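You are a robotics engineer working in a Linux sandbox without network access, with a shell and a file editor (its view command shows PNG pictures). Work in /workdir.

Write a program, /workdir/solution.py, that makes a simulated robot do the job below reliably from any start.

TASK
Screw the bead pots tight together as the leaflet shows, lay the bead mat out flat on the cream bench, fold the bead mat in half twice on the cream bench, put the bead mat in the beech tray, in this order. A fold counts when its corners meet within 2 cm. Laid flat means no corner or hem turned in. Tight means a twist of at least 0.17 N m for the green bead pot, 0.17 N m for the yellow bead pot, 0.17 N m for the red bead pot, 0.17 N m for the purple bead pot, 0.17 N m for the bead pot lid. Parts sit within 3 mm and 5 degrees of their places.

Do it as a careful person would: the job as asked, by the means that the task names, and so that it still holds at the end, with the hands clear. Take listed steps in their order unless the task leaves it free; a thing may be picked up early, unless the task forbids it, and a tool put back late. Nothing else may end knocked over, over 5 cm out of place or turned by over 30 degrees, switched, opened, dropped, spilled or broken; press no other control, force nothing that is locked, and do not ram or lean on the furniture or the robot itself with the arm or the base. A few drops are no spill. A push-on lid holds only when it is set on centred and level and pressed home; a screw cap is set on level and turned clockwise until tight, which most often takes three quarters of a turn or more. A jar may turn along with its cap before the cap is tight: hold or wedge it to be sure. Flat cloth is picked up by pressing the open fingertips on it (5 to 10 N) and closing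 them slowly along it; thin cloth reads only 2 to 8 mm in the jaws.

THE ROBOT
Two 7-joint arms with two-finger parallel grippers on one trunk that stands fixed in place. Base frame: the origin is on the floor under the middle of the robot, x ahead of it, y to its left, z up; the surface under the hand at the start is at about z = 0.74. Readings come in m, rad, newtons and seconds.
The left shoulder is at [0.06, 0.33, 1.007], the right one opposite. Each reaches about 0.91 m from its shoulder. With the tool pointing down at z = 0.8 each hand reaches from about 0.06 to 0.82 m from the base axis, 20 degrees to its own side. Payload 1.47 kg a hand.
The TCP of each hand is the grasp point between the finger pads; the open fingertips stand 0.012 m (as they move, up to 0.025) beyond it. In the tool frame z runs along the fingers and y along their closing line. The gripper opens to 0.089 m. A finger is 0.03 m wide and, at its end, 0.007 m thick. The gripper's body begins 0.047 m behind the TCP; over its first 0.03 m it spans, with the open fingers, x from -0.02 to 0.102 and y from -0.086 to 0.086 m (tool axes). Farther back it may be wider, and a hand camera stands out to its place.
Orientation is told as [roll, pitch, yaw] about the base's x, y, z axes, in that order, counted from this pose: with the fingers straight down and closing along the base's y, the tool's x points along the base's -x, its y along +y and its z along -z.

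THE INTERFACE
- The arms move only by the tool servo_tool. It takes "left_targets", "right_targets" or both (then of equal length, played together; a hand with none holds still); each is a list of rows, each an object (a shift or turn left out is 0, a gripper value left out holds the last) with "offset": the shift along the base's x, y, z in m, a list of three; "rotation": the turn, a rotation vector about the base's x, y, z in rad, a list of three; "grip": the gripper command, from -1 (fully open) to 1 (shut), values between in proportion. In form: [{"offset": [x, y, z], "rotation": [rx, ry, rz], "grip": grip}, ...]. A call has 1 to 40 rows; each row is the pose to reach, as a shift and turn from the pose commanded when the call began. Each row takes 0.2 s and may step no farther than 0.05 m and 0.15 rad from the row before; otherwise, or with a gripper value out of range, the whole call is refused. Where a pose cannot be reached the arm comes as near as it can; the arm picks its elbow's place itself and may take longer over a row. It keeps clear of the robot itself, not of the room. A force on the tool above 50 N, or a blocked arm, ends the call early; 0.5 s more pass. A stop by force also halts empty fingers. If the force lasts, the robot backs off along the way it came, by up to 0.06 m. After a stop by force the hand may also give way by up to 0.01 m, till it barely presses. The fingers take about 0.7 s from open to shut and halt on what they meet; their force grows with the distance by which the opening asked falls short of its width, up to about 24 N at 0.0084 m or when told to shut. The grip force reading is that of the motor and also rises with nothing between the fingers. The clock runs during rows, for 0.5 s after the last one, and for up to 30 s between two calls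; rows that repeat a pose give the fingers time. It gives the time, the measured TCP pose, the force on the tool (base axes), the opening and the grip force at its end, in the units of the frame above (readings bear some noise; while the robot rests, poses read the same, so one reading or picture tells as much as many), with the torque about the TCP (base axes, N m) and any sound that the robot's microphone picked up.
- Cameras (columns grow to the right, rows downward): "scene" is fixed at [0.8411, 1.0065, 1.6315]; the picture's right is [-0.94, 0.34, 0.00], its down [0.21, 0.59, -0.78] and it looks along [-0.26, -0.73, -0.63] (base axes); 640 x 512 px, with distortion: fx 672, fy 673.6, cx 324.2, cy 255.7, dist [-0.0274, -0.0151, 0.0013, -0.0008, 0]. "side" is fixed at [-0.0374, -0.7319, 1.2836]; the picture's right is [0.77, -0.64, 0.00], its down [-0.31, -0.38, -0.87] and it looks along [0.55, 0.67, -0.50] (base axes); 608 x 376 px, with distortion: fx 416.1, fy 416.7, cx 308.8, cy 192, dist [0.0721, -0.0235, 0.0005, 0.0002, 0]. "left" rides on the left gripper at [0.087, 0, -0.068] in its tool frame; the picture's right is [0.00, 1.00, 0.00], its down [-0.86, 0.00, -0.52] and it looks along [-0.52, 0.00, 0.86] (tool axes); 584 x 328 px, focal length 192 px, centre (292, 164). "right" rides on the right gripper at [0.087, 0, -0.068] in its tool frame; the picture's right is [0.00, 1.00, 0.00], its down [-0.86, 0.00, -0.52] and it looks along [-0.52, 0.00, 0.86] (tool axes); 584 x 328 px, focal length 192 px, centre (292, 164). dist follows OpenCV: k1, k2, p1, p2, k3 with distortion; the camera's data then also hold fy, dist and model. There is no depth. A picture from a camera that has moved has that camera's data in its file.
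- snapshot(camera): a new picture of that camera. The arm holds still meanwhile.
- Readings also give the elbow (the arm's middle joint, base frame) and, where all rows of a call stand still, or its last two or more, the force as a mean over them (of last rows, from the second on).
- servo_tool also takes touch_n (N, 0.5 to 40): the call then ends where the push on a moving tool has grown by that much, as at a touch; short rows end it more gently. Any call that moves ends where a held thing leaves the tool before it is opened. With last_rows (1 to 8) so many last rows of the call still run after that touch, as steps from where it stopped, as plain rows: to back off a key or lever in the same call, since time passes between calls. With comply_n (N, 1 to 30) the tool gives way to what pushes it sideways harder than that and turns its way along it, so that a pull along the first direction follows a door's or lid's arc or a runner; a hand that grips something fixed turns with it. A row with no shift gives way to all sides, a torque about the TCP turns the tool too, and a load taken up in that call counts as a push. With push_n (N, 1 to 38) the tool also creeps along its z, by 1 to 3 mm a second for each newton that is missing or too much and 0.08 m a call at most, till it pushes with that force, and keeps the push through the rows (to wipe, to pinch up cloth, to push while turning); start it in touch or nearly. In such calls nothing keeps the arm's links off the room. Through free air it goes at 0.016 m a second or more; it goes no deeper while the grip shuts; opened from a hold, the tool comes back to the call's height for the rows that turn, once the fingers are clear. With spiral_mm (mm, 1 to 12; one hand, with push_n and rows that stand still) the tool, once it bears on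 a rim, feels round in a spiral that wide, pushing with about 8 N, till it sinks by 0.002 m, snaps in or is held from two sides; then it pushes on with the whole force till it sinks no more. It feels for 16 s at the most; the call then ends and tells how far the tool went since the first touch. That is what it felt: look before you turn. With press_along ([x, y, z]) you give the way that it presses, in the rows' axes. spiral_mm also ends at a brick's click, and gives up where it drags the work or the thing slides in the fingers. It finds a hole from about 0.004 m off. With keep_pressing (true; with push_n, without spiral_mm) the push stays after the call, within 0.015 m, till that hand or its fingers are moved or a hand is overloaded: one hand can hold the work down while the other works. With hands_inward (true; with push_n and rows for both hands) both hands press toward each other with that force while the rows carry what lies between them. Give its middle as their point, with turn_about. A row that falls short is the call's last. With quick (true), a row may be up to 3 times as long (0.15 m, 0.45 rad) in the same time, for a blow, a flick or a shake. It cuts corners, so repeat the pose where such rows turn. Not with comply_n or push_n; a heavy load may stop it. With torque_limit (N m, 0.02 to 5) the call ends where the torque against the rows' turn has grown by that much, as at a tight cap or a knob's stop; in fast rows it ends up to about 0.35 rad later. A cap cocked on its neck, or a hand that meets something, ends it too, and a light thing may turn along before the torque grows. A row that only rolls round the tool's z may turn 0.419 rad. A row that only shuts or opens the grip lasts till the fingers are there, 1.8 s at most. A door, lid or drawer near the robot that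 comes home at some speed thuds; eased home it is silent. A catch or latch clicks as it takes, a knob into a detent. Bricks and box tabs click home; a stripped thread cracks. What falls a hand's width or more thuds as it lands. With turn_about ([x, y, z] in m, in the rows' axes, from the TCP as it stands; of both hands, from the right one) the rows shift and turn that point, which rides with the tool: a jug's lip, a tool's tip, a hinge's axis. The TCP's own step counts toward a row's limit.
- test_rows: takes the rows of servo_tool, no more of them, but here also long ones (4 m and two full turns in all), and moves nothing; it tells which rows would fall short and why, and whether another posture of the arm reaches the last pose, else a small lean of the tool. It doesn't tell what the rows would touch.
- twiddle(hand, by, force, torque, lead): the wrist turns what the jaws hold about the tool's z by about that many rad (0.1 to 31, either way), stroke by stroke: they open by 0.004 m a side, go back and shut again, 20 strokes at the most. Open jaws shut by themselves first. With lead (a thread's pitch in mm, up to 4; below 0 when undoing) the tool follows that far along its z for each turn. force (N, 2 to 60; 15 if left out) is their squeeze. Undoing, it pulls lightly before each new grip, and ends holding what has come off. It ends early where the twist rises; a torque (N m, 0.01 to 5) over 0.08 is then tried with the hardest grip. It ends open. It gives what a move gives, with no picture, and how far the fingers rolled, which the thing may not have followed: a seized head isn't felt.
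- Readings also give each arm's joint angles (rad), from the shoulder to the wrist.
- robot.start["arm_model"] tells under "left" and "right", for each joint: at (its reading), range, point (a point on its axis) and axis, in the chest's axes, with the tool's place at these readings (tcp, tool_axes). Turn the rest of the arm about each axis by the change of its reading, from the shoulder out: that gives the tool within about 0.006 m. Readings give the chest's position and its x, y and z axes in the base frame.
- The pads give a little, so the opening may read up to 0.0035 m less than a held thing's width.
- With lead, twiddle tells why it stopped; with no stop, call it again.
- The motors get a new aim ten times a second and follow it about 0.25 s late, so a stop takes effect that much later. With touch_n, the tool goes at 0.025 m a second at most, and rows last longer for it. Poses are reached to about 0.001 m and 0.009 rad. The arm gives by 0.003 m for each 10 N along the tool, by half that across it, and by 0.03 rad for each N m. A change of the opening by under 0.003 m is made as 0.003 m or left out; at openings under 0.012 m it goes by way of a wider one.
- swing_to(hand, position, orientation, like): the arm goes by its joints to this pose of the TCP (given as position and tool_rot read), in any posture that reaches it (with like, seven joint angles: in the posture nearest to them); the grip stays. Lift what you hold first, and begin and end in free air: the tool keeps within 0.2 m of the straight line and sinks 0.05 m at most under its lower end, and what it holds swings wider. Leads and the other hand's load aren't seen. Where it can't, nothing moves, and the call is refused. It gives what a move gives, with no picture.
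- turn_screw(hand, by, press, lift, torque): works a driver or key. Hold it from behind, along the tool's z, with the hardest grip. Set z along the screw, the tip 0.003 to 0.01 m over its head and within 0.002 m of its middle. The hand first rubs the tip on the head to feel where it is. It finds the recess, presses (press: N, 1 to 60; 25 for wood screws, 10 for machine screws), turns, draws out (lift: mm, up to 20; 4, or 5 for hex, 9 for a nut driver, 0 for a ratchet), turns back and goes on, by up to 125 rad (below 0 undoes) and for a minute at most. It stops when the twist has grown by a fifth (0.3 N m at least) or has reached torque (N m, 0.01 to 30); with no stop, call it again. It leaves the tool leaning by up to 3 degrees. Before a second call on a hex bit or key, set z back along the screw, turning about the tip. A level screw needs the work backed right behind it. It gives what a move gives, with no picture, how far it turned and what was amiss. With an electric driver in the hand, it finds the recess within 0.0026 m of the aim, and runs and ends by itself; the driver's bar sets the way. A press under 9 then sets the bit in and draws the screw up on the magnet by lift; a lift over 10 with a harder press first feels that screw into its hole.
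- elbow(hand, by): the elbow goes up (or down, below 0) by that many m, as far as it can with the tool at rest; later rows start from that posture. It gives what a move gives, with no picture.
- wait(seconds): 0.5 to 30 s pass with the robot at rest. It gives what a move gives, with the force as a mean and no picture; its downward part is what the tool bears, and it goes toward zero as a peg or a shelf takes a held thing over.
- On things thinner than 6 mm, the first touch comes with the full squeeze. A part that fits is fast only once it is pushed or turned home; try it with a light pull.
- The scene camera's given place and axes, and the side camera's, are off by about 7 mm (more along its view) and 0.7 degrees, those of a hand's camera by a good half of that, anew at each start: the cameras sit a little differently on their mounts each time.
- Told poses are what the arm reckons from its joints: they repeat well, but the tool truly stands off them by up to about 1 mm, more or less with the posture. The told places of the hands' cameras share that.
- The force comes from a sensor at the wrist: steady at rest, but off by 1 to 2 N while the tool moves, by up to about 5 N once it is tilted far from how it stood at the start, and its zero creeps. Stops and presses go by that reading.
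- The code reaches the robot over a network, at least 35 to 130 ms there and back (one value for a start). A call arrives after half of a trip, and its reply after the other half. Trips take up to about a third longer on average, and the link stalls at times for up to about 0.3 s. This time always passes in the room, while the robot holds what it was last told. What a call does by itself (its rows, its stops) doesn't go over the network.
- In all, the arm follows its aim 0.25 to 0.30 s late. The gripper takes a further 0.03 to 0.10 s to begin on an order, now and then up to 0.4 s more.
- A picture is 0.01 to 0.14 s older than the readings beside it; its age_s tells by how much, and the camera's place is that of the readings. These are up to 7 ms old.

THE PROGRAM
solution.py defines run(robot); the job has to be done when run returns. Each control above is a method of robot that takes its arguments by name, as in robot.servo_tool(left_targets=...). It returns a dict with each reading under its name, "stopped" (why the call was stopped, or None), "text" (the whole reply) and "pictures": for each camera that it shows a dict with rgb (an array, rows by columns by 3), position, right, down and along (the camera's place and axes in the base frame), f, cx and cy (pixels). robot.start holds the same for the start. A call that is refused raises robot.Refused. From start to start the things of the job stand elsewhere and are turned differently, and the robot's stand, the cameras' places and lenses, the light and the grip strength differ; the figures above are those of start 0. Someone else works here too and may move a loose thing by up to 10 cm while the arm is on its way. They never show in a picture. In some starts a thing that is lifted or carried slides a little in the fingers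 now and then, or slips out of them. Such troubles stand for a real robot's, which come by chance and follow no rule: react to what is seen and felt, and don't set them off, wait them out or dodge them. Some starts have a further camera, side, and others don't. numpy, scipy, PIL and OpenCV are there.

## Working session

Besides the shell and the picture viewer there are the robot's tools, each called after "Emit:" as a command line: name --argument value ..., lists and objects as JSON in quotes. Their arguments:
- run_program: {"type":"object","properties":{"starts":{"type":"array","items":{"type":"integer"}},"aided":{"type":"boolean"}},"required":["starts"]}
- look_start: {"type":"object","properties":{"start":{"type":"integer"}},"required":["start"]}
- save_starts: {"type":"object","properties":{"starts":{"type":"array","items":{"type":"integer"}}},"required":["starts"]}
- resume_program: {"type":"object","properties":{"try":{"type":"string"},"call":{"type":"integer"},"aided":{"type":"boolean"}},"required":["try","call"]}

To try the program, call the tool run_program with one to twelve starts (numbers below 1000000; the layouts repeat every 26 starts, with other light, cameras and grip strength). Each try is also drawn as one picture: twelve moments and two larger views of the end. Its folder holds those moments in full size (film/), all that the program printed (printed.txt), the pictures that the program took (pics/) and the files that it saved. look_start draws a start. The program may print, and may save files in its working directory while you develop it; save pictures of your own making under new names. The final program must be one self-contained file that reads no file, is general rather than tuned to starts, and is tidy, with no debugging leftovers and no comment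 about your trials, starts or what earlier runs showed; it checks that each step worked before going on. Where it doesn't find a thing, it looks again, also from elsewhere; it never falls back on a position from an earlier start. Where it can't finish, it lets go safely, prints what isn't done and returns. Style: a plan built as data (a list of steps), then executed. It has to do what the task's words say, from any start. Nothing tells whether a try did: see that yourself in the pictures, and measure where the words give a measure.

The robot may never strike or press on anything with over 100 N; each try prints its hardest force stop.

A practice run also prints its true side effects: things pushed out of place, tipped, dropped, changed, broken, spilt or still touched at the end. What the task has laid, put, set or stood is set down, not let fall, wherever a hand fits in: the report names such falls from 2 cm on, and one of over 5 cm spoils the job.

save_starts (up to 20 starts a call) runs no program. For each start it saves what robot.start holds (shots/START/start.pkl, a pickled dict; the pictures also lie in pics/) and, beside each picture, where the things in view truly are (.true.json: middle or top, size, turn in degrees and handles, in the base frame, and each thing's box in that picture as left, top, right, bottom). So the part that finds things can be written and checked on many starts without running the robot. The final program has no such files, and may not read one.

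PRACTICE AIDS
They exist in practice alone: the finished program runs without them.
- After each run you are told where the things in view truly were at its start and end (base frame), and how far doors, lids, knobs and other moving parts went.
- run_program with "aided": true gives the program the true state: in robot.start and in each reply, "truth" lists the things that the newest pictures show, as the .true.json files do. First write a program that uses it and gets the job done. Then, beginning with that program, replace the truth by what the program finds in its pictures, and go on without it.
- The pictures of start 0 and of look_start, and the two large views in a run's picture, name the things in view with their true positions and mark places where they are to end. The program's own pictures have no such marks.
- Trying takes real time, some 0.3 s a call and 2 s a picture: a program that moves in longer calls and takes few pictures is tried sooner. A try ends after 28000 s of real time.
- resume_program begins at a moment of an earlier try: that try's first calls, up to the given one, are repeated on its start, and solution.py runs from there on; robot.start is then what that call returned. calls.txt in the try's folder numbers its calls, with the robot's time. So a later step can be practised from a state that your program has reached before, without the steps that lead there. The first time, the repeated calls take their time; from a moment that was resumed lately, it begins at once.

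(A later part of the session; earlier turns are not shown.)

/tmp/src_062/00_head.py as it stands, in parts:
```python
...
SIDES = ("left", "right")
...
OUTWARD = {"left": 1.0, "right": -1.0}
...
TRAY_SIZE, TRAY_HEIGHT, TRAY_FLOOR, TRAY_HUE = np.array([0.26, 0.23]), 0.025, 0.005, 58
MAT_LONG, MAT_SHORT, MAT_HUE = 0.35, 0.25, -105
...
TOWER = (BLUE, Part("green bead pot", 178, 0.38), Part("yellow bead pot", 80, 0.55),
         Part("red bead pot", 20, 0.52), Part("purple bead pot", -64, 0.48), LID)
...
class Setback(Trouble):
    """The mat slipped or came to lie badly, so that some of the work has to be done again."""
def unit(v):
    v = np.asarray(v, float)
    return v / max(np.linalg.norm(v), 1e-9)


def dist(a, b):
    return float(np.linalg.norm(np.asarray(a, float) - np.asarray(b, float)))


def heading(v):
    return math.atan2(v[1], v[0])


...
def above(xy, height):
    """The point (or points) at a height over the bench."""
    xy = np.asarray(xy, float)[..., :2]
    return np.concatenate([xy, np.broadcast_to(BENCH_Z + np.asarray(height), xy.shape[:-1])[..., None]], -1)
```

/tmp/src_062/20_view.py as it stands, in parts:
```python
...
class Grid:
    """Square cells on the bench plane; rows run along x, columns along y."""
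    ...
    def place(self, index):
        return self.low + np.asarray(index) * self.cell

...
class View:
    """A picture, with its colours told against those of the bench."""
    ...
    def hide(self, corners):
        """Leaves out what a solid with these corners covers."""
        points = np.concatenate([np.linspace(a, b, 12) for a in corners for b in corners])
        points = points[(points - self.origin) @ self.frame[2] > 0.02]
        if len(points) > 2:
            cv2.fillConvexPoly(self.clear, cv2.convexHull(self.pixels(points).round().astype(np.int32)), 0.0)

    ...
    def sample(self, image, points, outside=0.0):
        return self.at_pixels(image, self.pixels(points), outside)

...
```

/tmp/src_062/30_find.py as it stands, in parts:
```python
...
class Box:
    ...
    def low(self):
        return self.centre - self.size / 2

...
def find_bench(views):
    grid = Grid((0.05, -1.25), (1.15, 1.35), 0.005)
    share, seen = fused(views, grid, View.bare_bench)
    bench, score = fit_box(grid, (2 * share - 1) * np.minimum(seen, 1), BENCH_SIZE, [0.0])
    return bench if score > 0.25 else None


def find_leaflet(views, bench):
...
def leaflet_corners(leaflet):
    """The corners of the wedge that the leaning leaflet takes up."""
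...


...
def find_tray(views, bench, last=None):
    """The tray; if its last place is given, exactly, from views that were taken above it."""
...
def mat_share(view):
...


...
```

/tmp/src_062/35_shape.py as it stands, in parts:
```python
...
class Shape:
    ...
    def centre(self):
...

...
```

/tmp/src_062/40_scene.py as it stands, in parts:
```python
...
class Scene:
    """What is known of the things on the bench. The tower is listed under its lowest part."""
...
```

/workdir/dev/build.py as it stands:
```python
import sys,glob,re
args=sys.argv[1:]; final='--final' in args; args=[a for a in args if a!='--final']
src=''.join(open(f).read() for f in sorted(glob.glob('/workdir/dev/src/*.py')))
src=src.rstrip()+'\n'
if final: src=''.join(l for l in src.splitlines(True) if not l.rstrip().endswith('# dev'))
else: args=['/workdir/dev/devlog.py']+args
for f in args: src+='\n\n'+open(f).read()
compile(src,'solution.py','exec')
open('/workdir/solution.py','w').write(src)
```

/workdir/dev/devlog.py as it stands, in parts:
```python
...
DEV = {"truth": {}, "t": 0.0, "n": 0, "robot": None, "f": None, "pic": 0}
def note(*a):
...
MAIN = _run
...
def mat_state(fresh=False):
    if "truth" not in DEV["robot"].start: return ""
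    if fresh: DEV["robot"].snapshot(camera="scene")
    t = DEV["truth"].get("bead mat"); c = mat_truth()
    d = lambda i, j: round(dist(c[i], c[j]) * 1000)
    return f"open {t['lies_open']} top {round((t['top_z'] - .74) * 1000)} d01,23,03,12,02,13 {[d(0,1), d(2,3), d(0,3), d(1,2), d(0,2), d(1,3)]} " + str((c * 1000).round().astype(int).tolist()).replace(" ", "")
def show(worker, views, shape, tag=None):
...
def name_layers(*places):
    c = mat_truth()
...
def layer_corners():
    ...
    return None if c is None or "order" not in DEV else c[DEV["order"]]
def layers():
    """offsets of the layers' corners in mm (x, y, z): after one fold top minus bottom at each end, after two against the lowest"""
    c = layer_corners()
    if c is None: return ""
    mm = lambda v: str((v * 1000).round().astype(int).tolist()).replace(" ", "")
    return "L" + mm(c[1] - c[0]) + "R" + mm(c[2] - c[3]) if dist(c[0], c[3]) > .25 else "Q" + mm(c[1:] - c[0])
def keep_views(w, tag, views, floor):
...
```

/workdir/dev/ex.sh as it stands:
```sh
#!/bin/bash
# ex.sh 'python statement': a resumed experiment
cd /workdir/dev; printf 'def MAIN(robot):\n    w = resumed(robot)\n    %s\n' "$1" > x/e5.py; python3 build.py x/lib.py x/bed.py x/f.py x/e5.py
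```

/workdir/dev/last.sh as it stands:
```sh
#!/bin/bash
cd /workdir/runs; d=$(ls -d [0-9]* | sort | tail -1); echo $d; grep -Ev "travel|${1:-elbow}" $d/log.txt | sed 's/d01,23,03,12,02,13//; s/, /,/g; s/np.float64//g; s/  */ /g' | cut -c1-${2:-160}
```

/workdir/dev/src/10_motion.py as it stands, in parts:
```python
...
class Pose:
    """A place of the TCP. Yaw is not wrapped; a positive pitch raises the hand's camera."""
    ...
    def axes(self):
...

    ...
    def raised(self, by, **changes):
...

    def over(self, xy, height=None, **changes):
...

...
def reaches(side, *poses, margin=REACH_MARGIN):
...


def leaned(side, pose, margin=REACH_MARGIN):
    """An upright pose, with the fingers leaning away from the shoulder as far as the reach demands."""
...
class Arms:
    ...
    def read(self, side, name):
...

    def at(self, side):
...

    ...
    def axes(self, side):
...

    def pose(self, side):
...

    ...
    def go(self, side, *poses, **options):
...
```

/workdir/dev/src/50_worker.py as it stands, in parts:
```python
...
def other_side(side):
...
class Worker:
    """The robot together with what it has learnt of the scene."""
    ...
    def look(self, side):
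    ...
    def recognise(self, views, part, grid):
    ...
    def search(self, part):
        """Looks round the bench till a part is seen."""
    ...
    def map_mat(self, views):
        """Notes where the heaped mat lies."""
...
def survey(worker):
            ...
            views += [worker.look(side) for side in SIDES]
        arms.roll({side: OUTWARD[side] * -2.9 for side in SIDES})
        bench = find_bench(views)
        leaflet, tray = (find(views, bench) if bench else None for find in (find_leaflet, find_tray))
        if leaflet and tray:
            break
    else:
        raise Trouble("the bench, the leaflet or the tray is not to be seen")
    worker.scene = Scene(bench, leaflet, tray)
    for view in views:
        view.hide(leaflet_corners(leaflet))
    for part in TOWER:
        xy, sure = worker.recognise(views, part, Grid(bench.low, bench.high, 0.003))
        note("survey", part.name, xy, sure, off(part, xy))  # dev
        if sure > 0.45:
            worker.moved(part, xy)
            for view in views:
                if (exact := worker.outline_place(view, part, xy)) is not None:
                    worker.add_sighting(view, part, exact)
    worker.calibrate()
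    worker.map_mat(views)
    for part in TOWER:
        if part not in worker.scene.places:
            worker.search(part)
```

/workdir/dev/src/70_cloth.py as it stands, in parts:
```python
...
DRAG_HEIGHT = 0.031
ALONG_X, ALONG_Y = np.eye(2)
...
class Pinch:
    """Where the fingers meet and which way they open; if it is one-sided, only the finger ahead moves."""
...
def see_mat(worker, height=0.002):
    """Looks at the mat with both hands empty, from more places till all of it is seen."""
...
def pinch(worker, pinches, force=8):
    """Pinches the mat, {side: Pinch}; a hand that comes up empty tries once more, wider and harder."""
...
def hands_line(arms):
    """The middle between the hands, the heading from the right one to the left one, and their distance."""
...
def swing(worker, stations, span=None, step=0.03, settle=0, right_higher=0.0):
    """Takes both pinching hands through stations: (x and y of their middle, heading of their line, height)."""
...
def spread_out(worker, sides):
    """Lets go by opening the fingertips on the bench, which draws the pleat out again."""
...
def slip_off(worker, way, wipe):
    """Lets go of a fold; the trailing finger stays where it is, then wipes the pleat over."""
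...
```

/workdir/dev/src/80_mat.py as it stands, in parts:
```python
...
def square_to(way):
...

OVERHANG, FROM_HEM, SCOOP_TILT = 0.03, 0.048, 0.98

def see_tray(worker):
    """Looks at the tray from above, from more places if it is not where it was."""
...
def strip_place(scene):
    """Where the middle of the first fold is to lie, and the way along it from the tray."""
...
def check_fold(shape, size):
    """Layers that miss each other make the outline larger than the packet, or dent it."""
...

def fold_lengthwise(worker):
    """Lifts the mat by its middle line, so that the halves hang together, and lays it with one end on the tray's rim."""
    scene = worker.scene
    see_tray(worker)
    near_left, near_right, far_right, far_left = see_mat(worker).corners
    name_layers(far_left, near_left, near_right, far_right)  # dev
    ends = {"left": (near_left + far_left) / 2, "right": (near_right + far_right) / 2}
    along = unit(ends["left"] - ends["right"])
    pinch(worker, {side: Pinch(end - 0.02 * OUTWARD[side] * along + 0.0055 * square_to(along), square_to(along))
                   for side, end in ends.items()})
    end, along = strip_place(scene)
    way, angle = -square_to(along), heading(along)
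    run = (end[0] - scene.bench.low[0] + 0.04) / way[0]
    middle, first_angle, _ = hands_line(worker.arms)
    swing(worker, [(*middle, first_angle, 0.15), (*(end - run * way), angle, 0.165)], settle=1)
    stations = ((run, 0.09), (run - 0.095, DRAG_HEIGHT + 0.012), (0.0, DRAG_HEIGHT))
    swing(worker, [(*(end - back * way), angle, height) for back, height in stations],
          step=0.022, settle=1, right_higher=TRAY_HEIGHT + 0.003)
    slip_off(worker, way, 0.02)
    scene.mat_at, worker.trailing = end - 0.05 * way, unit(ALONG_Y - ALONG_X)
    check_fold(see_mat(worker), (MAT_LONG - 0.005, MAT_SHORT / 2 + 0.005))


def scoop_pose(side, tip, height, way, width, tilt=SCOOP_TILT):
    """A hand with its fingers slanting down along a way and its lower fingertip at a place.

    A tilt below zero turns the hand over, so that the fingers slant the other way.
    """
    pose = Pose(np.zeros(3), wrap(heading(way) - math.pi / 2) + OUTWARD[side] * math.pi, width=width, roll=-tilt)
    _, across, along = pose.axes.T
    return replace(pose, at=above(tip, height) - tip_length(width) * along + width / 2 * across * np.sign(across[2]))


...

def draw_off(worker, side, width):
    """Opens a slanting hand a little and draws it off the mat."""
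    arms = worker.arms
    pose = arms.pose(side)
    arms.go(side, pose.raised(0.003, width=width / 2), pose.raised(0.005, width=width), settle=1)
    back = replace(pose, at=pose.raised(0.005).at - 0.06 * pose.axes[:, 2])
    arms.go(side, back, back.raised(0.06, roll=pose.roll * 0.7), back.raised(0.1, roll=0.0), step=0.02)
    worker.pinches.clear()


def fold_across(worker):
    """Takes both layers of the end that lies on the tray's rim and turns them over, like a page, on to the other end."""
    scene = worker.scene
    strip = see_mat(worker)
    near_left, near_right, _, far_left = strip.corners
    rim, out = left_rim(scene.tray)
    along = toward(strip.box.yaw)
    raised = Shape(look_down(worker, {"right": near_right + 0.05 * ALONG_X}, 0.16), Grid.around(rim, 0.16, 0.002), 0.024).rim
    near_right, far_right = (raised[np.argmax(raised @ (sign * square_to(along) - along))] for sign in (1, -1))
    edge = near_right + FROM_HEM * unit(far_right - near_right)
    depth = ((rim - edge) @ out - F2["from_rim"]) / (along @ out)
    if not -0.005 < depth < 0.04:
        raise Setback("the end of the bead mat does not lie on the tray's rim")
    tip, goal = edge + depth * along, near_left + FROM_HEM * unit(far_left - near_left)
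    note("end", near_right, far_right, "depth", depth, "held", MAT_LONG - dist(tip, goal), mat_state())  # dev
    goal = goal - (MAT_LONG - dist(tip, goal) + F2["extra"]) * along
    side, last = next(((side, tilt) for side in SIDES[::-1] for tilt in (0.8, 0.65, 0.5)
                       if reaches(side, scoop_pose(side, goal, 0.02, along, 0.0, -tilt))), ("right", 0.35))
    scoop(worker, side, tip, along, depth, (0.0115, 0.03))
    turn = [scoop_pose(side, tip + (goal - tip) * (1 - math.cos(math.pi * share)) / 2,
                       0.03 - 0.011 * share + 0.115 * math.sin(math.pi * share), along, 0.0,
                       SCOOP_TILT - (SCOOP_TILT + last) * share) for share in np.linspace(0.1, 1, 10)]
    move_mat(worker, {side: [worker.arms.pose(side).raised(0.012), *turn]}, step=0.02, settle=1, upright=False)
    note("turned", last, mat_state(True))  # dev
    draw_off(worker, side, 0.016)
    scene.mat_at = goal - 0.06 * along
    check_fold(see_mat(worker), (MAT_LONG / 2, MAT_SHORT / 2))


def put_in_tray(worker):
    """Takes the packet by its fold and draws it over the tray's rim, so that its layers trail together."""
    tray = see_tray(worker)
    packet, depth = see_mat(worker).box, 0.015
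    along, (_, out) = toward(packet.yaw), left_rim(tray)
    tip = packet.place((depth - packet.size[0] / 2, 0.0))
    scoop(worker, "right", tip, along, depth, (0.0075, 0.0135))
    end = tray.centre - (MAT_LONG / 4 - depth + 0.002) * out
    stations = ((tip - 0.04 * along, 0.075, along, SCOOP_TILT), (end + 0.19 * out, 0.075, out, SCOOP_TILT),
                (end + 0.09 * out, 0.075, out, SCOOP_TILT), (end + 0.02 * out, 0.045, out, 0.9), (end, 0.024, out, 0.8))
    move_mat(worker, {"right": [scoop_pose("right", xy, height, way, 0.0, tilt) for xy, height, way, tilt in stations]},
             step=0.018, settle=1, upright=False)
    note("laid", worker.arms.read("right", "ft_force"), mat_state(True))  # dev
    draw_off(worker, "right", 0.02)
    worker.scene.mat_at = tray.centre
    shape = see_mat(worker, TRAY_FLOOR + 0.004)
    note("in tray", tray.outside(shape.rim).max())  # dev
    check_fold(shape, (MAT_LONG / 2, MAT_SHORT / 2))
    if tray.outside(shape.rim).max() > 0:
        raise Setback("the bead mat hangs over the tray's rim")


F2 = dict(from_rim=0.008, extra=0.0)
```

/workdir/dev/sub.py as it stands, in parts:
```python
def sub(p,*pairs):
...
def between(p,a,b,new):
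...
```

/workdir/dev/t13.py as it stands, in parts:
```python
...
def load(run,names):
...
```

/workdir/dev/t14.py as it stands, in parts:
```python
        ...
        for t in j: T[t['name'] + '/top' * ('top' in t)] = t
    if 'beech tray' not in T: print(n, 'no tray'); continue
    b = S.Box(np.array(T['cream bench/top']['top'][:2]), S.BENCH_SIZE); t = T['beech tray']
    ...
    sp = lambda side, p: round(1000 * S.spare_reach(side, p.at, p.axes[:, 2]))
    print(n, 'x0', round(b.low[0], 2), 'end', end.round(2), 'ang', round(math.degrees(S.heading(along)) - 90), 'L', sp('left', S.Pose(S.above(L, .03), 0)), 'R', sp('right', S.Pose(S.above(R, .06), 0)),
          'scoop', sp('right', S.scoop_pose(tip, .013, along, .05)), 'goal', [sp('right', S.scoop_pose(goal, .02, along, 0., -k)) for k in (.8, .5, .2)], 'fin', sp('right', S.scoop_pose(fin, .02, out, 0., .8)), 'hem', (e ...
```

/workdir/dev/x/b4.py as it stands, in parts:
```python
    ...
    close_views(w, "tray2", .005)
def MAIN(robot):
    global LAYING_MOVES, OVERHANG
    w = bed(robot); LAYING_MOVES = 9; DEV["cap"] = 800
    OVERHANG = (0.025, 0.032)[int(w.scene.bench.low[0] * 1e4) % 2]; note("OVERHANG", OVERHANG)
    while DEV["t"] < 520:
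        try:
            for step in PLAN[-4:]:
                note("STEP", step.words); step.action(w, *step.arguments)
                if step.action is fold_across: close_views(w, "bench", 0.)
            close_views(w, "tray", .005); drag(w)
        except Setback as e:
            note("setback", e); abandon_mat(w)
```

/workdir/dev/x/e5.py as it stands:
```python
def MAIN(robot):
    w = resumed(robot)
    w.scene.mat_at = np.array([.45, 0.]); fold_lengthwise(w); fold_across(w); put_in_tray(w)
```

View /workdir/view/s.png

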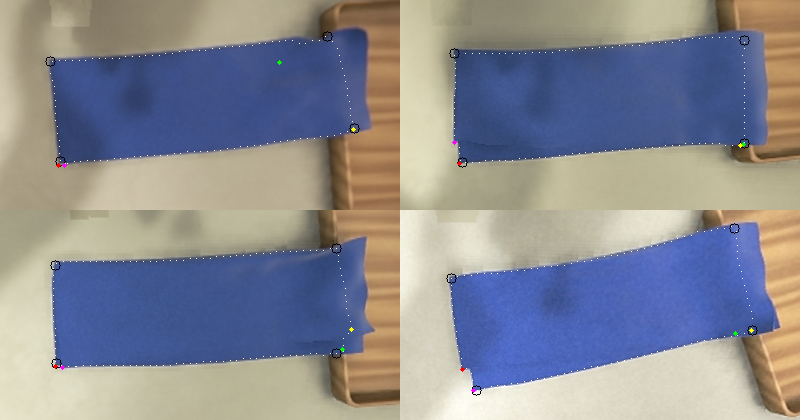

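```bash
cd /workdir/dev; cat > /tmp/e.py <<'EOF'
from sub import *
sub('80_mat.py',
('''                   for side, end in ends.items()})
    end, along = strip_place(scene)
''','''                   for side, end in ends.items()})
    lay_strip(worker)
    check_fold(see_mat(worker), (MAT_LONG - 0.005, MAT_SHORT / 2 + 0.005))


def lay_strip(worker):
    scene = worker.scene
    end, along = strip_place(scene)
'''),
('''    stations = ((run, 0.09), (run - 0.095''','''    note("hung", layers(True))  # dev
    stations = ((run, 0.09), (run - 0.095'''),
('''    slip_off(worker, way, 0.02)
''','''    note("drawn", layers(True))  # dev
    slip_off(worker, way, 0.02)
    note("let go", layers(True))  # dev
'''),
('''unit(ALONG_Y - ALONG_X)
    check_fold(see_mat(worker), (MAT_LONG - 0.005, MAT_SHORT / 2 + 0.005))
''','''unit(ALONG_Y - ALONG_X)
'''),
('(0.0115, 0.03))','(0.0135, 0.03))'),
('F2 = dict(from_rim=0.008','F2 = dict(from_rim=0.011'),
('OVERHANG, FROM_HEM, SCOOP_TILT = 0.03,','OVERHANG, FROM_HEM, SCOOP_TILT = 0.032,'))
s=open('devlog.py').read()
s=s.replace('''def layers():
''','''def layers(fresh=False):
''').replace('''    c = layer_corners()
    if c is None: return ""
    mm =''','''    if fresh and "truth" in DEV["robot"].start: DEV["robot"].snapshot(camera="scene")
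    c = layer_corners()
    if c is None: return ""
    mm =''').replace('''"R" + mm(c[2] - c[3]) if dist(c[0], c[3]) > .25 else "Q" + mm(c[1:] - c[0])''','''"R" + mm(c[2] - c[3]) + (mm(c[[0, 3]]) if fresh else "") if dist(c[0], c[3]) > .25 else "Q" + mm(c[1:] - c[0])''')
open('devlog.py','w').write(s)
EOF
PYTHONPATH=. python3 /tmp/e.py
cat > x/f.py <<'EOF'
def pinched(w):
    """resumed with both hands on the mat's middle line"""
    w.pinches = {s: Pinch(w.arms.at(s)[:2], ALONG_X) for s in SIDES}
    m = (w.arms.at("left") + w.arms.at("right"))[:2] / 2
    name_layers(m + (.12, .17), m + (-.12, .17), m + (-.12, -.17), m + (.12, -.17))
    c = layer_corners(); note("pinched", c.round(3).tolist(), w.arms.at("left"), w.arms.at("right"))
EOF
./ex.sh 'globals().update(OVERHANG=.025); pinched(w); lay_strip(w)'; sed -n 222,230p ../runs/063_start4/calls.txt | tr '\n' ';'
```

```text
222 426.9 s servo_tool;223 428.2 s servo_tool;224 430.1 s servo_tool;225 439.2 s servo_tool;226 440.9 s servo_tool;227 444.8 s servo_tool;228 449.1 s servo_tool;229 451.6 s servo_tool;230 454.9 s servo_tool;
```

Emit:
resume_program --try "063_start4" --call 226 --aided true

```text
start 4: the program ran to its end; ended at 453 s after 11 calls; force stops 2, the hardest at 50 N; side effects: none; picture: runs/064_start4/film.png
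truly, at the start (base frame, m): blue bead pot middle [0.572, 0.007, 0.756], turned 175.0 degrees; green bead pot middle [0.719, -0.16, 0.756], turned -52.0 degrees; yellow bead pot middle [0.727, -0.063, 0.756], turned -70.0 degrees; red bead pot middle [0.604, 0.11, 0.756], turned 15.0 degrees; purple bead pot middle [0.552, -0.066, 0.756], turned 10.0 degrees; bead pot lid middle [0.767, 0.317, 0.747], turned 141.0 degrees; bead mat middle [0.5, 0.252, 0.756], its own corners [[0.497, 0.38, 0.765], [0.536, 0.26, 0.755], [0.409, 0.133, 0.781], [0.587, 0.322, 0.741]], 34% lying open; cream bench top [0.687, -0.04, 0.74], turned -90.0 degrees; beech tray top [0.586, -0.394, 0.745], turned -72.0 degrees; beech tray middle [0.586, -0.394, 0.752], turned -72.0 degrees
truly, at the end (base frame, m): blue bead pot middle [0.662, -0.624, 0.756], turned 135.0 degrees; green bead pot middle [0.602, -0.624, 0.756], turned -81.0 degrees; yellow bead pot middle [0.535, -0.623, 0.756], turned -124.0 degrees; red bead pot middle [0.633, 0.53, 0.756], turned -2.0 degrees; purple bead pot middle [0.695, 0.531, 0.756], turned -6.0 degrees; bead pot lid middle [0.569, 0.515, 0.747], turned 146.0 degrees; bead mat middle [0.558, -0.132, 0.746], its own corners [[0.485, 0.038, 0.745], [0.528, -0.29, 0.784], [0.532, -0.309, 0.774], [0.459, 0.024, 0.745]], 51% lying open; cream bench top [0.687, -0.04, 0.74], turned -90.0 degrees; beech tray top [0.586, -0.394, 0.745], turned -72.0 degrees; beech tray middle [0.586, -0.394, 0.752], turned -72.0 degrees; bead pot leaflet middle [0.881, -0.04, 0.873], turned -90.0 degrees
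```

```bash
cd /workdir/dev; ./last.sh elbow 220
```

```text
064_start4
[3 441s] pinched [[0.677,0.165,0.001],[0.465,0.184,0.003],[0.44,-0.168,0.013],[0.653,-0.184,0.001]] [0.5579 0.1543 0.7738] [ 0.5466 -0.1516 0.7724]
[5 445s] hung L[-13,7,29]R[-21,2,0][[326,8,15],[402,-334,34]]
[7 449s] drawn L[25,14,1]R[-6,17,15][[460,25,5],[537,-316,30]]
[9 452s] let go L[26,14,0]R[-4,19,10][[459,24,5],[532,-309,34]]
[11 452s] END B[662,-624,16]/0 top[0,0]/0 open 0.51 top 44 [333,342,30,22,351,324] [[485,38,5],[528,-290,44],[532,-309,34],[459,24,5]] GAP 30 cpu 0.9243
```

```bash
cd /workdir/dev; cat >> x/f.py <<'EOF'
def flanks(w, side, across):
    view, at = w.look(side), w.arms.at(side)[:2]
    inward = unit(w.arms.at(other_side(side))[:2] - at)
    out = []
    for d in (0.0, 0.02, 0.04, 0.06):
        steps = np.arange(0.06, 0.16, 0.001)[:, None]
        n, f = ((view.sample(mat_share(view), above((at + d * inward + sign * steps * across)[None], 0.002)) > 0.5).sum() for sign in (1, -1))
        out.append(int(f - n))
    return out
def trials(w, settings):
    a = w.arms; pinched(w)
    for width, force in settings:
        c = layer_corners(); across = unit((c[1] + c[2] - c[0] - c[3])[:2])
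        spread_out(w, SIDES); DEV["robot"].snapshot(camera="scene"); c0 = layer_corners()[:, :2]
        ends = {"left": (c0[0] + c0[1]) / 2, "right": (c0[2] + c0[3]) / 2}; along = unit(ends["left"] - ends["right"]); across = square_to(along)
        pinch(w, {s: Pinch(e - 0.02 * OUTWARD[s] * along + 0.003 * across, across, width) for s, e in ends.items()}, force)
        seen = {s: flanks(w, s, across) for s in SIDES}; DEV["robot"].snapshot(camera="scene"); c1 = layer_corners()[:, :2]
        mv = ((c1 - c0) @ across * 1000).round()
        diff = [round(1000 * float((2 * a.at(s)[:2] - c1[i] - c1[j]) @ across)) for s, i, j in (("left", 0, 1), ("right", 3, 2))]
        note("T", width, force, "w", round(1000 * dist(c0[0], c0[1])), round(1000 * dist(c0[2], c0[3])), "L far,near", mv[0], -mv[1], "R", mv[3], -mv[2], "diff", diff, list(seen.values()))
EOF
./ex.sh 'trials(w, [(.04,8),(.055,8),(.04,12),(.04,8),(.055,8),(.04,12),(.07,8)])'
```

```text
(no output)
```

Emit:
resume_program --try "063_start4" --call 226 --aided true

```text
start 4: the program ran to its end; ended at 612 s after 96 calls; force stops 0; side effects: bm mat is still touched; picture: runs/065_start4/film.png
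truly, at the start (base frame, m): blue bead pot middle [0.572, 0.007, 0.756], turned 175.0 degrees; green bead pot middle [0.719, -0.16, 0.756], turned -52.0 degrees; yellow bead pot middle [0.727, -0.063, 0.756], turned -70.0 degrees; red bead pot middle [0.604, 0.11, 0.756], turned 15.0 degrees; purple bead pot middle [0.552, -0.066, 0.756], turned 10.0 degrees; bead pot lid middle [0.767, 0.317, 0.747], turned 141.0 degrees; bead mat middle [0.5, 0.252, 0.756], its own corners [[0.497, 0.38, 0.765], [0.536, 0.26, 0.755], [0.409, 0.133, 0.781], [0.587, 0.322, 0.741]], 34% lying open; cream bench top [0.687, -0.04, 0.74], turned -90.0 degrees; beech tray top [0.586, -0.394, 0.745], turned -72.0 degrees; beech tray middle [0.586, -0.394, 0.752], turned -72.0 degrees
truly, at the end (base frame, m): blue bead pot middle [0.662, -0.624, 0.756], turned 135.0 degrees; green bead pot middle [0.602, -0.624, 0.756], turned -81.0 degrees; yellow bead pot middle [0.535, -0.623, 0.756], turned -124.0 degrees; purple bead pot middle [0.695, 0.531, 0.756], turned -6.0 degrees; bead pot lid middle [0.569, 0.515, 0.747], turned 146.0 degrees; bead mat middle [0.556, -0.002, 0.747], its own corners [[0.496, 0.187, 0.741], [0.454, -0.163, 0.752], [0.593, -0.191, 0.741], [0.676, 0.152, 0.741]], 70% lying open; cream bench top [0.687, -0.04, 0.74], turned -90.0 degrees; beech tray top [0.586, -0.394, 0.745], turned -72.0 degrees; beech tray middle [0.586, -0.394, 0.752], turned -72.0 degrees; bead pot leaflet middle [0.881, -0.04, 0.873], turned -90.0 degrees
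```

```bash
cd /workdir/dev; ./last.sh "elbow\|pinched" 220 | grep -v pinched
```

```text
065_start4
[16 473s] T 0.04 8 w 246 247 L far,near 7.0 24.0 R 18.0 15.0 diff [24,2] [[17,18,15,13],[-6,-4,1,5]]
[29 490s] T 0.055 8 w 238 246 L far,near 19.0 25.0 R 31.0 19.0 diff [11,-6] [[2,6,2,2],[-15,-13,-8,-6]]
[42 518s] T 0.04 12 w 218 222 L far,near 5.0 -5.0 R 14.0 26.0 diff [-4,17] [[-13,-6,-6,-7],[4,7,7,8]]
[55 542s] T 0.04 8 w 234 218 L far,near 14.0 5.0 R 15.0 19.0 diff [-2,10] [[-10,-5,-5,-6],[1,2,4,4]]
[68 570s] T 0.055 8 w 240 208 L far,near 20.0 23.0 R -4.0 28.0 diff [8,38] [[7,8,9,9],[35,31,32,31]]
[81 593s] T 0.04 12 w 225 205 L far,near 12.0 -0.0 R -4.0 14.0 diff [-6,25] [[-10,-6,-5,-5],[17,16,16,16]]
[94 611s] T 0.07 8 w 235 221 L far,near 31.0 20.0 R 42.0 37.0 diff [-6,-1] [[-15,-9,-9,-11],[-10,-7,-5,-4]]
[96 611s] END B[662,-624,16]/0 top[0,0]/0 open 0.7 top 39 [353,353,183,142,390,386] [[496,187,1],[454,-163,12],[593,-191,1],[676,152,1]] GAP 183 cpu 1.7044
```

```bash
cd /workdir/dev; cat > /tmp/e.py <<'EOF'
from sub import *
sub('50_worker.py',
('''    worker.scene = Scene(bench, leaflet, tray)
    for view in views:
        view.hide(leaflet_corners(leaflet))
    for part in TOWER:
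        xy, sure = worker.recognise(views, part, Grid(bench.low, bench.high, 0.003))
''','''    worker.scene = Scene(bench, leaflet, tray)
    find_parts(worker, views)
    for part in TOWER:
        if part not in worker.scene.places:
            worker.search(part)


def find_parts(worker, views):
    """Notes where some views show the pots, the lid and the mat."""
    bench = worker.scene.bench
    for view in views:
        view.hide(leaflet_corners(worker.scene.leaflet))
    for part in TOWER:
        xy, sure = worker.recognise(views, part, Grid(bench.low, bench.high, 0.003))
'''),
('''    worker.map_mat(views)
    for part in TOWER:
        if part not in worker.scene.places:
            worker.search(part)
''','''    worker.map_mat(views)
'''))
between('80_mat.py','def fold_lengthwise(','def scoop_pose(','''def lopsided(worker, side):
    """How much more of the mat lies beyond a hand that pinches its middle line than before it."""
    arms, view = worker.arms, worker.look(side)
    inward = unit(arms.at(other_side(side)) - arms.at(side))[:2]
    depths, spans = np.meshgrid(np.arange(0.01, 0.06, 0.01), np.arange(0.06, 0.16, 0.001), indexing="ij")
    beyond, before = (view.sample(mat_share(view), above(arms.at(side)[:2] + depths[..., None] * inward + sign * spans[..., None]
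                                                         * square_to(inward) * OUTWARD[side], 0.002)) > 0.5 for sign in (1, -1))
    return 0.001 * np.median(beyond.sum(1) - before.sum(1))


def fold_lengthwise(worker):
    """Lifts the mat by its middle line, so that the halves hang together, and lays it with one end on the tray's rim."""
    see_tray(worker)
    near_left, near_right, far_right, far_left = see_mat(worker).corners
    name_layers(far_left, near_left, near_right, far_right)  # dev
    ends = {"left": (near_left + far_left) / 2, "right": (near_right + far_right) / 2}
    along = unit(ends["left"] - ends["right"])
    pinch(worker, {side: Pinch(end - 0.02 * OUTWARD[side] * along + 0.0015 * square_to(along), square_to(along))
                   for side, end in ends.items()})
    misses = [lopsided(worker, side) for side in SIDES]
    note("lopsided", np.array(misses) * 1000, true_flanks(worker))  # dev
    if max(map(abs, misses)) > 0.012:
        raise Setback("the bead mat was not taken by its middle")
    lay_strip(worker)
    check_fold(see_mat(worker), (MAT_LONG + 0.005, MAT_SHORT / 2 + 0.005))


def lay_strip(worker):
    """Draws the doubled mat over the bench's edge to its place."""
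    scene = worker.scene
    end, along = strip_place(scene)
    way, angle = -square_to(along), heading(along)
    run = (end[0] - scene.bench.low[0] + 0.04) / way[0]
    middle, first_angle, _ = hands_line(worker.arms)
    swing(worker, [(*middle, first_angle, 0.18), (*(end - run * way), angle, 0.19), (*(end - run * way), angle, 0.1)], settle=1)
    note("hung", layers(True))  # dev
    swing(worker, [(*(end - (run - 0.095) * way), angle, DRAG_HEIGHT + 0.012), (*end, angle, DRAG_HEIGHT)],
          step=0.022, settle=1, right_higher=TRAY_HEIGHT + 0.003)
    note("drawn", layers(True))  # dev
    slip_off(worker, way, 0.02)
    scene.mat_at, worker.trailing = end - 0.05 * way, unit(ALONG_Y - ALONG_X)


''')
EOF
PYTHONPATH=. python3 /tmp/e.py
cat >> devlog.py <<'EOF'
def true_flanks(w):
    if "truth" not in DEV["robot"].start: return ""
    DEV["robot"].snapshot(camera="scene"); c = layer_corners()[:, :2]; across = unit(c[1] + c[2] - c[0] - c[3])
    return [round(1000 * float((2 * w.arms.at(s)[:2] - c[i] - c[j]) @ across)) for s, i, j in (("left", 0, 1), ("right", 3, 2))]
EOF
cat > x/f.py <<'EOF'
import json, glob
def pinched(w):
    """resumed with both hands on the mat's middle line"""
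    w.pinches = {s: Pinch(w.arms.at(s)[:2], ALONG_X) for s in SIDES}
    m = (w.arms.at("left") + w.arms.at("right"))[:2] / 2
    name_layers(m + (.12, .17), m + (-.12, .17), m + (-.12, -.17), m + (.12, -.17))
def calibrated(w, run):
    """the cameras as the survey of an earlier try found them"""
    files = sorted(f for f in glob.glob(f"/workdir/runs/{run}/pics/*.png") if "left" in f or "right" in f)[:8]
    pics = [("left" if "left" in f else "right", dict(json.load(open(f[:-3] + "json")), rgb=cv2.imread(f)[..., ::-1])) for f in files]
    class R: start = {"pictures": dict(pics[:2])}
    v = Worker(R); views = [View(p, v.cameras[s]) for s, p in pics]
    bench = find_bench(views); v.scene = Scene(bench, find_leaflet(views, bench), find_tray(views, bench)); keep = note
    globals()["note"] = lambda *a: None; find_parts(v, views); globals()["note"] = keep
    w.cameras = v.cameras
EOF
python3 - <<'EOF'
s=open('/workdir/dev/x/b4.py').read()
i=s.index('def MAIN')
open('/workdir/dev/x/c4.py','w').write(s[:i])
open('/workdir/dev/x/b4.py','w').write(s[i:])
EOF
sed -i 's#x/f.py x/e5.py#x/f.py x/c4.py x/e5.py#' ex.sh
./ex.sh 'calibrated(w, "063_start4"); pinched(w); note("lop", [lopsided(w, s) for s in SIDES], true_flanks(w)); lay_strip(w); fold_across(w); close_views(w, "bench", 0.); put_in_tray(w); close_views(w, "tray", .005); drag(w)'; cat ../runs/063_start4/pics/002_left.json | cut -c1-300; python3 ck.py
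```

```text
{"position": [0.3523, 0.2814, 1.0969], "right": [-0.0015, 1.0, -0.0026], "down": [0.9571, 0.0021, 0.29], "along": [0.29, -0.0021, -0.9571], "f": 192.0, "cx": 292.0, "cy": 164.0, "age_s": 0.109}
undefined set()
```

Emit:
resume_program --try "063_start4" --call 226 --aided true

```text
start 4: the program ran to its end; ended at 577 s after 82 calls; force stops 0; side effects: none; picture: runs/066_start4/film.png
truly, at the start (base frame, m): blue bead pot middle [0.572, 0.007, 0.756], turned 175.0 degrees; green bead pot middle [0.719, -0.16, 0.756], turned -52.0 degrees; yellow bead pot middle [0.727, -0.063, 0.756], turned -70.0 degrees; red bead pot middle [0.604, 0.11, 0.756], turned 15.0 degrees; purple bead pot middle [0.552, -0.066, 0.756], turned 10.0 degrees; bead pot lid middle [0.767, 0.317, 0.747], turned 141.0 degrees; bead mat middle [0.5, 0.252, 0.756], its own corners [[0.497, 0.38, 0.765], [0.536, 0.26, 0.755], [0.409, 0.133, 0.781], [0.587, 0.322, 0.741]], 34% lying open; cream bench top [0.687, -0.04, 0.74], turned -90.0 degrees; beech tray top [0.586, -0.394, 0.745], turned -72.0 degrees; beech tray middle [0.586, -0.394, 0.752], turned -72.0 degrees
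truly, at the end (base frame, m): blue bead pot middle [0.662, -0.624, 0.756], turned 135.0 degrees; green bead pot middle [0.602, -0.624, 0.756], turned -81.0 degrees; yellow bead pot middle [0.535, -0.623, 0.756], turned -124.0 degrees; red bead pot middle [0.633, 0.53, 0.756], turned -2.0 degrees; purple bead pot middle [0.695, 0.531, 0.756], turned -6.0 degrees; bead pot lid middle [0.569, 0.515, 0.747], turned 146.0 degrees; bead mat middle [0.585, -0.388, 0.75], its own corners [[0.52, -0.313, 0.749], [0.499, -0.331, 0.747], [0.503, -0.334, 0.755], [0.495, -0.334, 0.746]], 28% lying open; cream bench top [0.687, -0.04, 0.74], turned -90.0 degrees; beech tray top [0.586, -0.395, 0.745], turned -72.0 degrees; beech tray middle [0.586, -0.395, 0.752], turned -72.0 degrees; bead pot leaflet middle [0.881, -0.04, 0.873], turned -90.0 degrees
```

```bash
cd /workdir/dev; ./last.sh "elbow|mat area" 200
```

```text
066_start4
[6 441s] lop [(0.027),(0.003)] [23,4]
[8 449s] hung L[-7,9,30]R[-13,-1,-31][[314,-3,-50],[377,-341,1]]
[10 453s] drawn L[26,15,0]R[-11,9,13][[460,19,6],[538,-319,27]]
[19 468s] end [ 0.5245 -0.3066] [ 0.6445 -0.2906] depth 0.0107 held 0.0275 open 0.51 top 38 [345,344,30,16,354,334] [[486,33,5],[526,-308,38],[537,-316,29],[460,18,5]]
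[24 480s] closeup open 0.5 top 47 [335,339,30,25,349,325] [[486,33,5],[529,-297,47],[539,-311,29],[460,18,5]]
[26 483s] scooped right 0.0028 [0.1 1.1 2.6] open 0.5 top 50 [335,339,30,22,349,325] [[486,33,5],[530,-296,50],[544,-309,39],[460,18,5]] [0.586,-0.395,0.752]
[28 490s] turned 0.8 open 0.27 top 47 [21,33,30,23,33,13] [[488,28,6],[474,13,10],[481,8,31],[462,13,5]]
[36 506s] folded? [ 2.2 14.2] 0.269 10 Q[[27,16,4],[5,2,1],[15,4,13]] GAP 32
[49 526s] tray [ 0.586 -0.394] 0.314 [0.586,-0.395,0.752] -72.0
[59 546s] closeup open 0.27 top 29 [26,20,32,16,20,5] [[487,33,4],[465,19,2],[475,21,14],[460,17,1]]
[61 548s] scooped right 0.0028 [-0.1 0. 0.6] open 0.26 top 25 [26,20,31,16,20,5] [[486,35,4],[464,21,2],[474,23,14],[460,19,1]] [0.586,-0.395,0.752]
[63 554s] laid [-0.3 0. 0.3] open 0.27 top 31 [28,13,33,10,28,5] [[520,-313,10],[499,-331,7],[503,-334,16],[495,-334,6]]
[65 557s] ! servo_tool None ['right hand out of reach,approached as far as the arm can: row 4 (row 4: the arm is stretched; short by 0.012 m and 0.0 rad)']
[66 558s] ! servo_tool None ['right hand out of reach,approached as far as the arm can: row 1 (row 1: the arm is stretched; short by 0.007 m and 0.087 rad)']
[67 559s] ! servo_tool None ['right hand out of reach,approached as far as the arm can: row 1 (row 1: the arm is stretched; short by 0.005 m and 0.07 rad)']
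[71 566s] in tray -0.0187
[71 566s] folded? [ 8. 13.2] 0.261 11 Q[[25,21,3],[4,3,1],[8,0,9]] GAP 33
[82 577s] END B[662,-624,16]/0 top[0,0]/0 open 0.28 top 26 [28,12,33,9,28,5] [[520,-313,9],[499,-331,7],[503,-334,15],[495,-334,6]] GAP 33 cpu 6.0247
```

```bash
cd /workdir/dev; cat > /tmp/e.py <<'EOF'
from sub import *
between('80_mat.py','def lay_strip(','def scoop_pose(','''def lay_strip(worker):
    """Lowers the doubled mat beside the bench and draws it over the edge to its place."""
    scene = worker.scene
    end, along = strip_place(scene)
    way, angle = -square_to(along), heading(along)
    start = end - way * (end[0] - scene.bench.low[0] + 0.045) / way[0]
    middle, first_angle, _ = hands_line(worker.arms)
    swing(worker, [(*middle, first_angle, 0.18), (*start, math.pi / 2, 0.19), (*start, math.pi / 2, 0.1)], settle=1)
    note("hung", layers(True))  # dev
    swing(worker, [(*(start + 0.1 * way), angle, DRAG_HEIGHT + 0.012), (*end, angle, DRAG_HEIGHT)],
          step=0.022, settle=1, right_higher=TRAY_HEIGHT + 0.003)
    note("drawn", layers(True))  # dev
    slip_off(worker, way, 0.02)
    scene.mat_at, worker.trailing = end - 0.05 * way, unit(ALONG_Y - ALONG_X)


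''')
sub('80_mat.py',
('''    back = replace(pose, at=pose.raised(0.005).at - 0.06 * pose.axes[:, 2])
    arms.go(side, back, back.raised(0.06, roll=pose.roll * 0.7), back.raised(0.1, roll=0.0), step=0.02)
''','''    back = replace(pose, at=pose.raised(0.005).at - 0.045 * pose.axes[:, 2])
    arms.go(side, back, step=0.02)
    arms.go(side, back.raised(0.05, roll=pose.roll * 0.6), leaned(side, back.raised(0.1, roll=0.0)), step=0.025)
'''))
EOF
PYTHONPATH=. python3 /tmp/e.py; python3 build.py; python3 - <<'EOF'
s=open('t14.py').read()
s=s[:s.index("    print(n, 'x0'")]+'''    P = lambda *a: S.scoop_pose('right', *a); bk = lambda p: S.replace(p, at=p.at - .045 * p.axes[:, 2])
    st = P(tip - .03 * along, .013, along, .05); f = P(fin, .024, out, 0., .8)
    v = [sp('right', st), sp('right', st.raised(.08)), sp('right', f), sp('right', bk(f)), sp('right', S.Pose(S.above(R, .06), 0)), sp('left', S.Pose(S.above(L, .03), 0))]
    if min(v) < 25: print(n, 'x0', round(b.low[0], 2), tray.centre.round(2), 'ang', round(math.degrees(S.heading(along)) - 90), v)
'''
open('t14.py','w').write(s)
EOF
python3 t14.py
```

```text
2 no tray
3 no tray
4 x0 0.39 [ 0.59 -0.39] ang 9 [134, 137, 21, -3, 111, 89]
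7 no tray
10 no tray
12 no tray
13 no tray
15 no tray
16 no tray
17 no tray
21 no tray
23 x0 0.39 [ 0.59 -0.41] ang 8 [133, 136, 18, -6, 114, 77]
```

```bash
cd /workdir/dev; python3 - <<'EOF'
s=open('t14.py').read()
s=s.replace("    if 'beech tray' not in T:","    if 'beech tray/top' in T: T['beech tray'] = dict(T['beech tray/top'], centre=T['beech tray/top']['top'])\n    if 'beech tray' not in T:").replace("if min(v) < 25: print","print").replace("tray.centre.round(2), 'ang'","tray.centre.round(2), round(t['yaw'] + 90), 'ang'").replace("90), v)","90), v, 'goal', [sp('right', P(goal, .02, along, 0., -k)) for k in (.8, .5)])")
open('t14.py','w').write(s)
EOF
python3 t14.py | sed 's/, /,/g; s/  */ /g'
```

```text
0 x0 0.34 [ 0.49 -0.33] 4 ang 2 [245,250,189,170,170,138] goal [-19,40]
1 x0 0.39 [ 0.56 -0.38] 5 ang 2 [178,182,101,81,126,72] goal [-6,47]
2 x0 0.39 [ 0.6 -0.34] 8 ang 4 [180,185,68,49,117,92] goal [-28,26]
3 x0 0.39 [ 0.64 -0.58] 17 ang 8 [33,34,-127,-154,95,-31] goal [172,204]
4 x0 0.39 [ 0.59 -0.39] 18 ang 9 [134,137,21,-3,111,89] goal [33,80]
5 x0 0.39 [ 0.54 -0.4 ] 8 ang 4 [162,166,91,69,124,69] goal [14,65]
6 x0 0.29 [ 0.52 -0.37] -11 ang -6 [285,292,208,193,199,103] goal [-21,41]
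7 x0 0.24 [ 0.44 -0.53] -5 ang -2 [247,249,122,97,280,92] goal [179,236]
8 x0 0.29 [ 0.44 -0.41] 8 ang 4 [249,253,167,142,223,152] goal [77,135]
9 x0 0.24 [ 0.43 -0.57] -9 ang -4 [225,227,104,79,270,56] goal [196,251]
10 x0 0.34 [ 0.61 -0.44] 6 ang 3 [159,163,19,-2,139,54] goal [51,100]
11 x0 0.29 [ 0.48 -0.38] 4 ang 2 [271,276,168,147,226,158] goal [50,110]
12 x0 0.39 [ 0.66 -0.43] 14 ang 7 [114,117,-47,-70,109,46] goal [60,105]
13 x0 0.39 [ 0.62 -0.51] -4 ang -2 [126,129,10,-10,112,-28] goal [48,95]
14 x0 0.29 [ 0.44 -0.37] 5 ang 2 [276,281,208,185,223,169] goal [37,97]
15 x0 0.34 [ 0.6 -0.55] -21 ang -10 [131,135,71,56,93,-103] goal [-2,47]
16 x0 0.34 [ 0.61 -0.48] -3 ang -2 [147,151,31,12,121,-2] goal [33,82]
17 x0 0.29 [ 0.55 -0.53] -6 ang -3 [167,170,51,30,168,4] goal [96,146]
18 x0 0.24 [0.48 0.02] -19 ang -10 [265,279,359,385,53,168] goal [-361,-287]
19 x0 0.29 [ 0.46 -0.41] -14 ang -7 [318,323,241,223,252,118] goal [31,95]
20 x0 0.29 [ 0.47 -0.5 ] -12 ang -6 [250,253,147,126,239,61] goal [104,162]
21 x0 0.24 [ 0.52 -0.58] 4 ang 2 [150,152,3,-23,209,32] goal [207,253]
22 x0 0.24 [ 0.42 -0.39] 0 ang 0 [325,329,227,204,282,191] goal [72,136]
23 x0 0.39 [ 0.59 -0.41] 16 ang 8 [133,136,18,-6,114,77] goal [42,89]
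24 x0 0.29 [ 0.43 -0.36] 3 ang 2 [285,290,223,200,225,168] goal [28,89]
25 x0 0.29 [ 0.45 -0.44] -7 ang -4 [277,281,197,175,244,110] goal [74,133]
```

```bash
cd /workdir/dev; cat > /tmp/e.py <<'EOF'
from sub import *
between('80_mat.py','def draw_off(','def fold_across(','''def drawn_off(pose):
    """Where a slanting hand stands once it has left the edge that it held."""
    return pose.over(pose.at[:2] - 0.032 * unit(pose.axes[:2, 2]), pose.height + 0.037)


def slanted(side, tip, height, way, tilt):
    """A shut hand that slants as much as its reach allows, up to a tilt."""
    poses = [scoop_pose(side, tip, height, way, 0.0, less) for less in np.linspace(tilt, math.copysign(0.15, tilt), 14)]
    return next((pose for pose in poses if reaches(side, pose, drawn_off(pose))), poses[-1])


def draw_off(worker, side, width):
    """Opens a slanting hand a little and draws it off the mat."""
    arms = worker.arms
    pose = arms.pose(side)
    back = drawn_off(pose)
    arms.go(side, pose.raised(0.003, width=width / 2), pose.raised(0.005, width=width), settle=1)
    arms.go(side, back, back.raised(0.05, roll=pose.roll * 0.6), leaned(side, back.raised(0.1, roll=0.0)), step=0.02)
    worker.pinches.clear()


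''')
sub('80_mat.py',
('''    side, last = next(((side, tilt) for side in SIDES[::-1] for tilt in (0.8, 0.65, 0.5)
                       if reaches(side, scoop_pose(side, goal, 0.02, along, 0.0, -tilt))), ("right", 0.35))
''','''    side = "right" if reaches("right", slanted("right", goal, 0.02, along, -0.8)) else "left"
    last = slanted(side, goal, 0.02, along, -0.8).roll
'''),
('''    end = tray.centre - (MAT_LONG / 4 - depth + 0.002) * out
''','''    end = tray.centre - (MAT_LONG / 4 - depth + 0.002) * out + square_to(out) * np.clip(tray.centre[0] - 0.52, 0, 0.03)
'''),
('[scoop_pose("right", xy, height, way, 0.0, tilt) for xy, height, way, tilt in stations]','[slanted("right", *station) for station in stations]'))
EOF
PYTHONPATH=. python3 /tmp/e.py; python3 build.py; python3 - <<'EOF'
s=open('t14.py').read()
s=s[:s.index("    print(n, 'x0'")]+'''    fin = fin + S.square_to(out) * np.clip(tray.centre[0] - .52, 0, .03); f = S.slanted('right', fin, .024, out, .8); g = S.slanted('right', goal, .02, along, -.8); h = S.slanted('left', goal, .02, along, -.8)
    print(n, round(-f.roll, 2), sp('right', S.drawn_off(f)), round(g.roll, 2), sp('right', S.drawn_off(g)), end=' | ')
'''
open('t15.py','w').write(s)
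EOF
python3 t15.py; cat x/lib.py | head -30
```

```text
0 0.8 170 0.5 13 | 1 0.8 103 0.55 14 | 2 0.8 73 0.4 19 | 3 0.15 -1 0.8 157 | 4 0.8 16 0.75 19 | 5 0.8 83 0.65 16 | 6 0.8 193 0.5 12 | 7 0.8 97 0.8 153 | 8 0.8 142 0.8 52 | 9 0.8 79 0.8 171 | 10 0.8 20 0.8 28 | 11 0.8 147 0.8 24 | 12 0.4 18 0.8 40 | 13 0.8 13 0.8 27 | 14 0.8 185 0.75 19 | 15 0.8 82 0.55 16 | 16 0.8 35 0.75 19 | 17 0.8 51 0.8 74 | 18 0.8 385 0.15 -227 | 19 0.8 223 0.75 13 | 20 0.8 126 0.8 79 | 21 0.6 15 0.8 185 | 22 0.8 204 0.8 44 | 23 0.8 13 0.8 20 | 24 0.8 200 0.7 21 | 25 0.8 175 0.8 47 | def side_shot(robot, name, at, size=(150, 200)):
    try: p = robot.snapshot(camera="side")["pictures"]
    except robot.Refused: p = robot.snapshot(camera="scene")["pictures"]
    p = list(p.values())[0]
    d = np.array(at) - p["position"]; u = p["cx"] + p["f"] * (d @ p["right"]) / (d @ p["along"]); v = p["cy"] + p["f"] * (d @ p["down"]) / (d @ p["along"])
    im = cv2.getRectSubPix(np.ascontiguousarray(p["rgb"]), size, (float(u), float(v)))
    cv2.imwrite(f"m{DEV['n']:03d}.png", cv2.resize(im, None, fx=2, fy=2, interpolation=cv2.INTER_CUBIC)[..., ::-1]); note(name, mat_state())
def quick(a, sides, offs, rots=None):
    rots = rots or [(0, 0, 0)] * len(offs)
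    return a.call("servo_tool", quick=True, **{s + "_targets": [{"offset": list(map(float, o)), "rotation": list(map(float, r))} for o, r in zip(offs, rots)] for s in sides})
def closeup(w, side):
    v = w.arms.robot.snapshot(camera=side)["pictures"][side]["rgb"]
    cv2.imwrite(f"m{DEV['n']:03d}.png", cv2.resize(np.ascontiguousarray(v[60:300, 152:432]), None, fx=1.5, fy=1.5, interpolation=cv2.INTER_CUBIC)[..., ::-1]); note("closeup", mat_state())
```

```bash
cd /workdir/dev; rm -f /workdir/view/s.png; python3 - <<'EOF'
import cv2, numpy as np
R='/workdir/runs/063_start'
rows=[(0,(175,211,240,267,292)),(5,(198,232,256,280,304)),(12,(261,271,296,306,329)),(3,(93,122,155,188,212))]
out=[]
for s,ns in rows:
    out.append(np.hstack([cv2.putText(cv2.resize(cv2.imread(f'{R}{s}/m{n:03d}.png'),None,fx=.55,fy=.55,interpolation=cv2.INTER_AREA),f'{s}:{n}',(2,12),0,.4,(0,0,0),1) for n in ns]))
cv2.imwrite('/workdir/view/s.png', np.vstack(out))
EOF
grep -h "span\|laid" /workdir/runs/063_start0/log.txt | sed 's/d01,23,03,12,02,13//; s/, /,/g; s/  */ /g' | tail -8 | cut -c1-170
```

```text
[200 402s] span 0.2803 [0.5,0.6,0.9,1.6] 13 open 0.27 top 270 [308,298,49,190,252,335] [[657,152,145],[637,-141,239],[727,-82,82],[634,187,170]]
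[202 407s] laid open 0.56 top 24 [310,306,59,234,254,327] [[460,149,14],[360,-144,1],[583,-73,3],[409,179,13]]
[229 453s] span 0.2803 [0.5,0.9,1.0,1.9] 9 open 0.24 top 272 [249,300,46,241,263,268] [[486,128,189],[419,-49,27],[451,-125,253],[461,166,181]]
[231 459s] laid open 0.66 top 26 [201,297,88,233,236,288] [[525,88,2],[400,-69,1],[626,-125,5],[566,166,1]]
[256 501s] span 0.2774 [0.3,0.3,0.9,1.7] 7 open 0.33 top 278 [312,290,54,183,260,326] [[612,151,147],[649,-144,240],[695,-84,73],[638,177,186]]
[258 506s] laid open 0.64 top 29 [298,338,61,221,281,354] [[415,146,1],[372,-149,1],[582,-80,1],[400,204,13]]
[282 543s] span 0.2795 [-0.1,0.3,1.0,2.4] 6 open 0.26 top 270 [344,306,151,187,364,367] [[364,190,109],[410,-149,69],[452,-133,251],[422,172,247]]
[284 549s] laid open 0.84 top 23 [349,308,184,236,384,393] [[416,188,22],[393,-160,1],[627,-132,3],[599,175,7]]Traceback (most recent call last):
  File "<stdin>", line 6, in <module>
    return _nx.concatenate(arrs, 1, dtype=dtype, casting=casting)
           ~~~~~~~~~~~~~~~^^^^^^^^^^^^^^^^^^^^^^^^^^^^^^^^^^^^^^^
ValueError: all the input array dimensions except for the concatenation axis must match exactly, but along dimension 0, the array at index 0 has size 165 and the array at index 2 has size 166
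```

View /workdir/view/s.png

```text
The path /workdir/view/s.png does not exist. Please provide a valid path.
```

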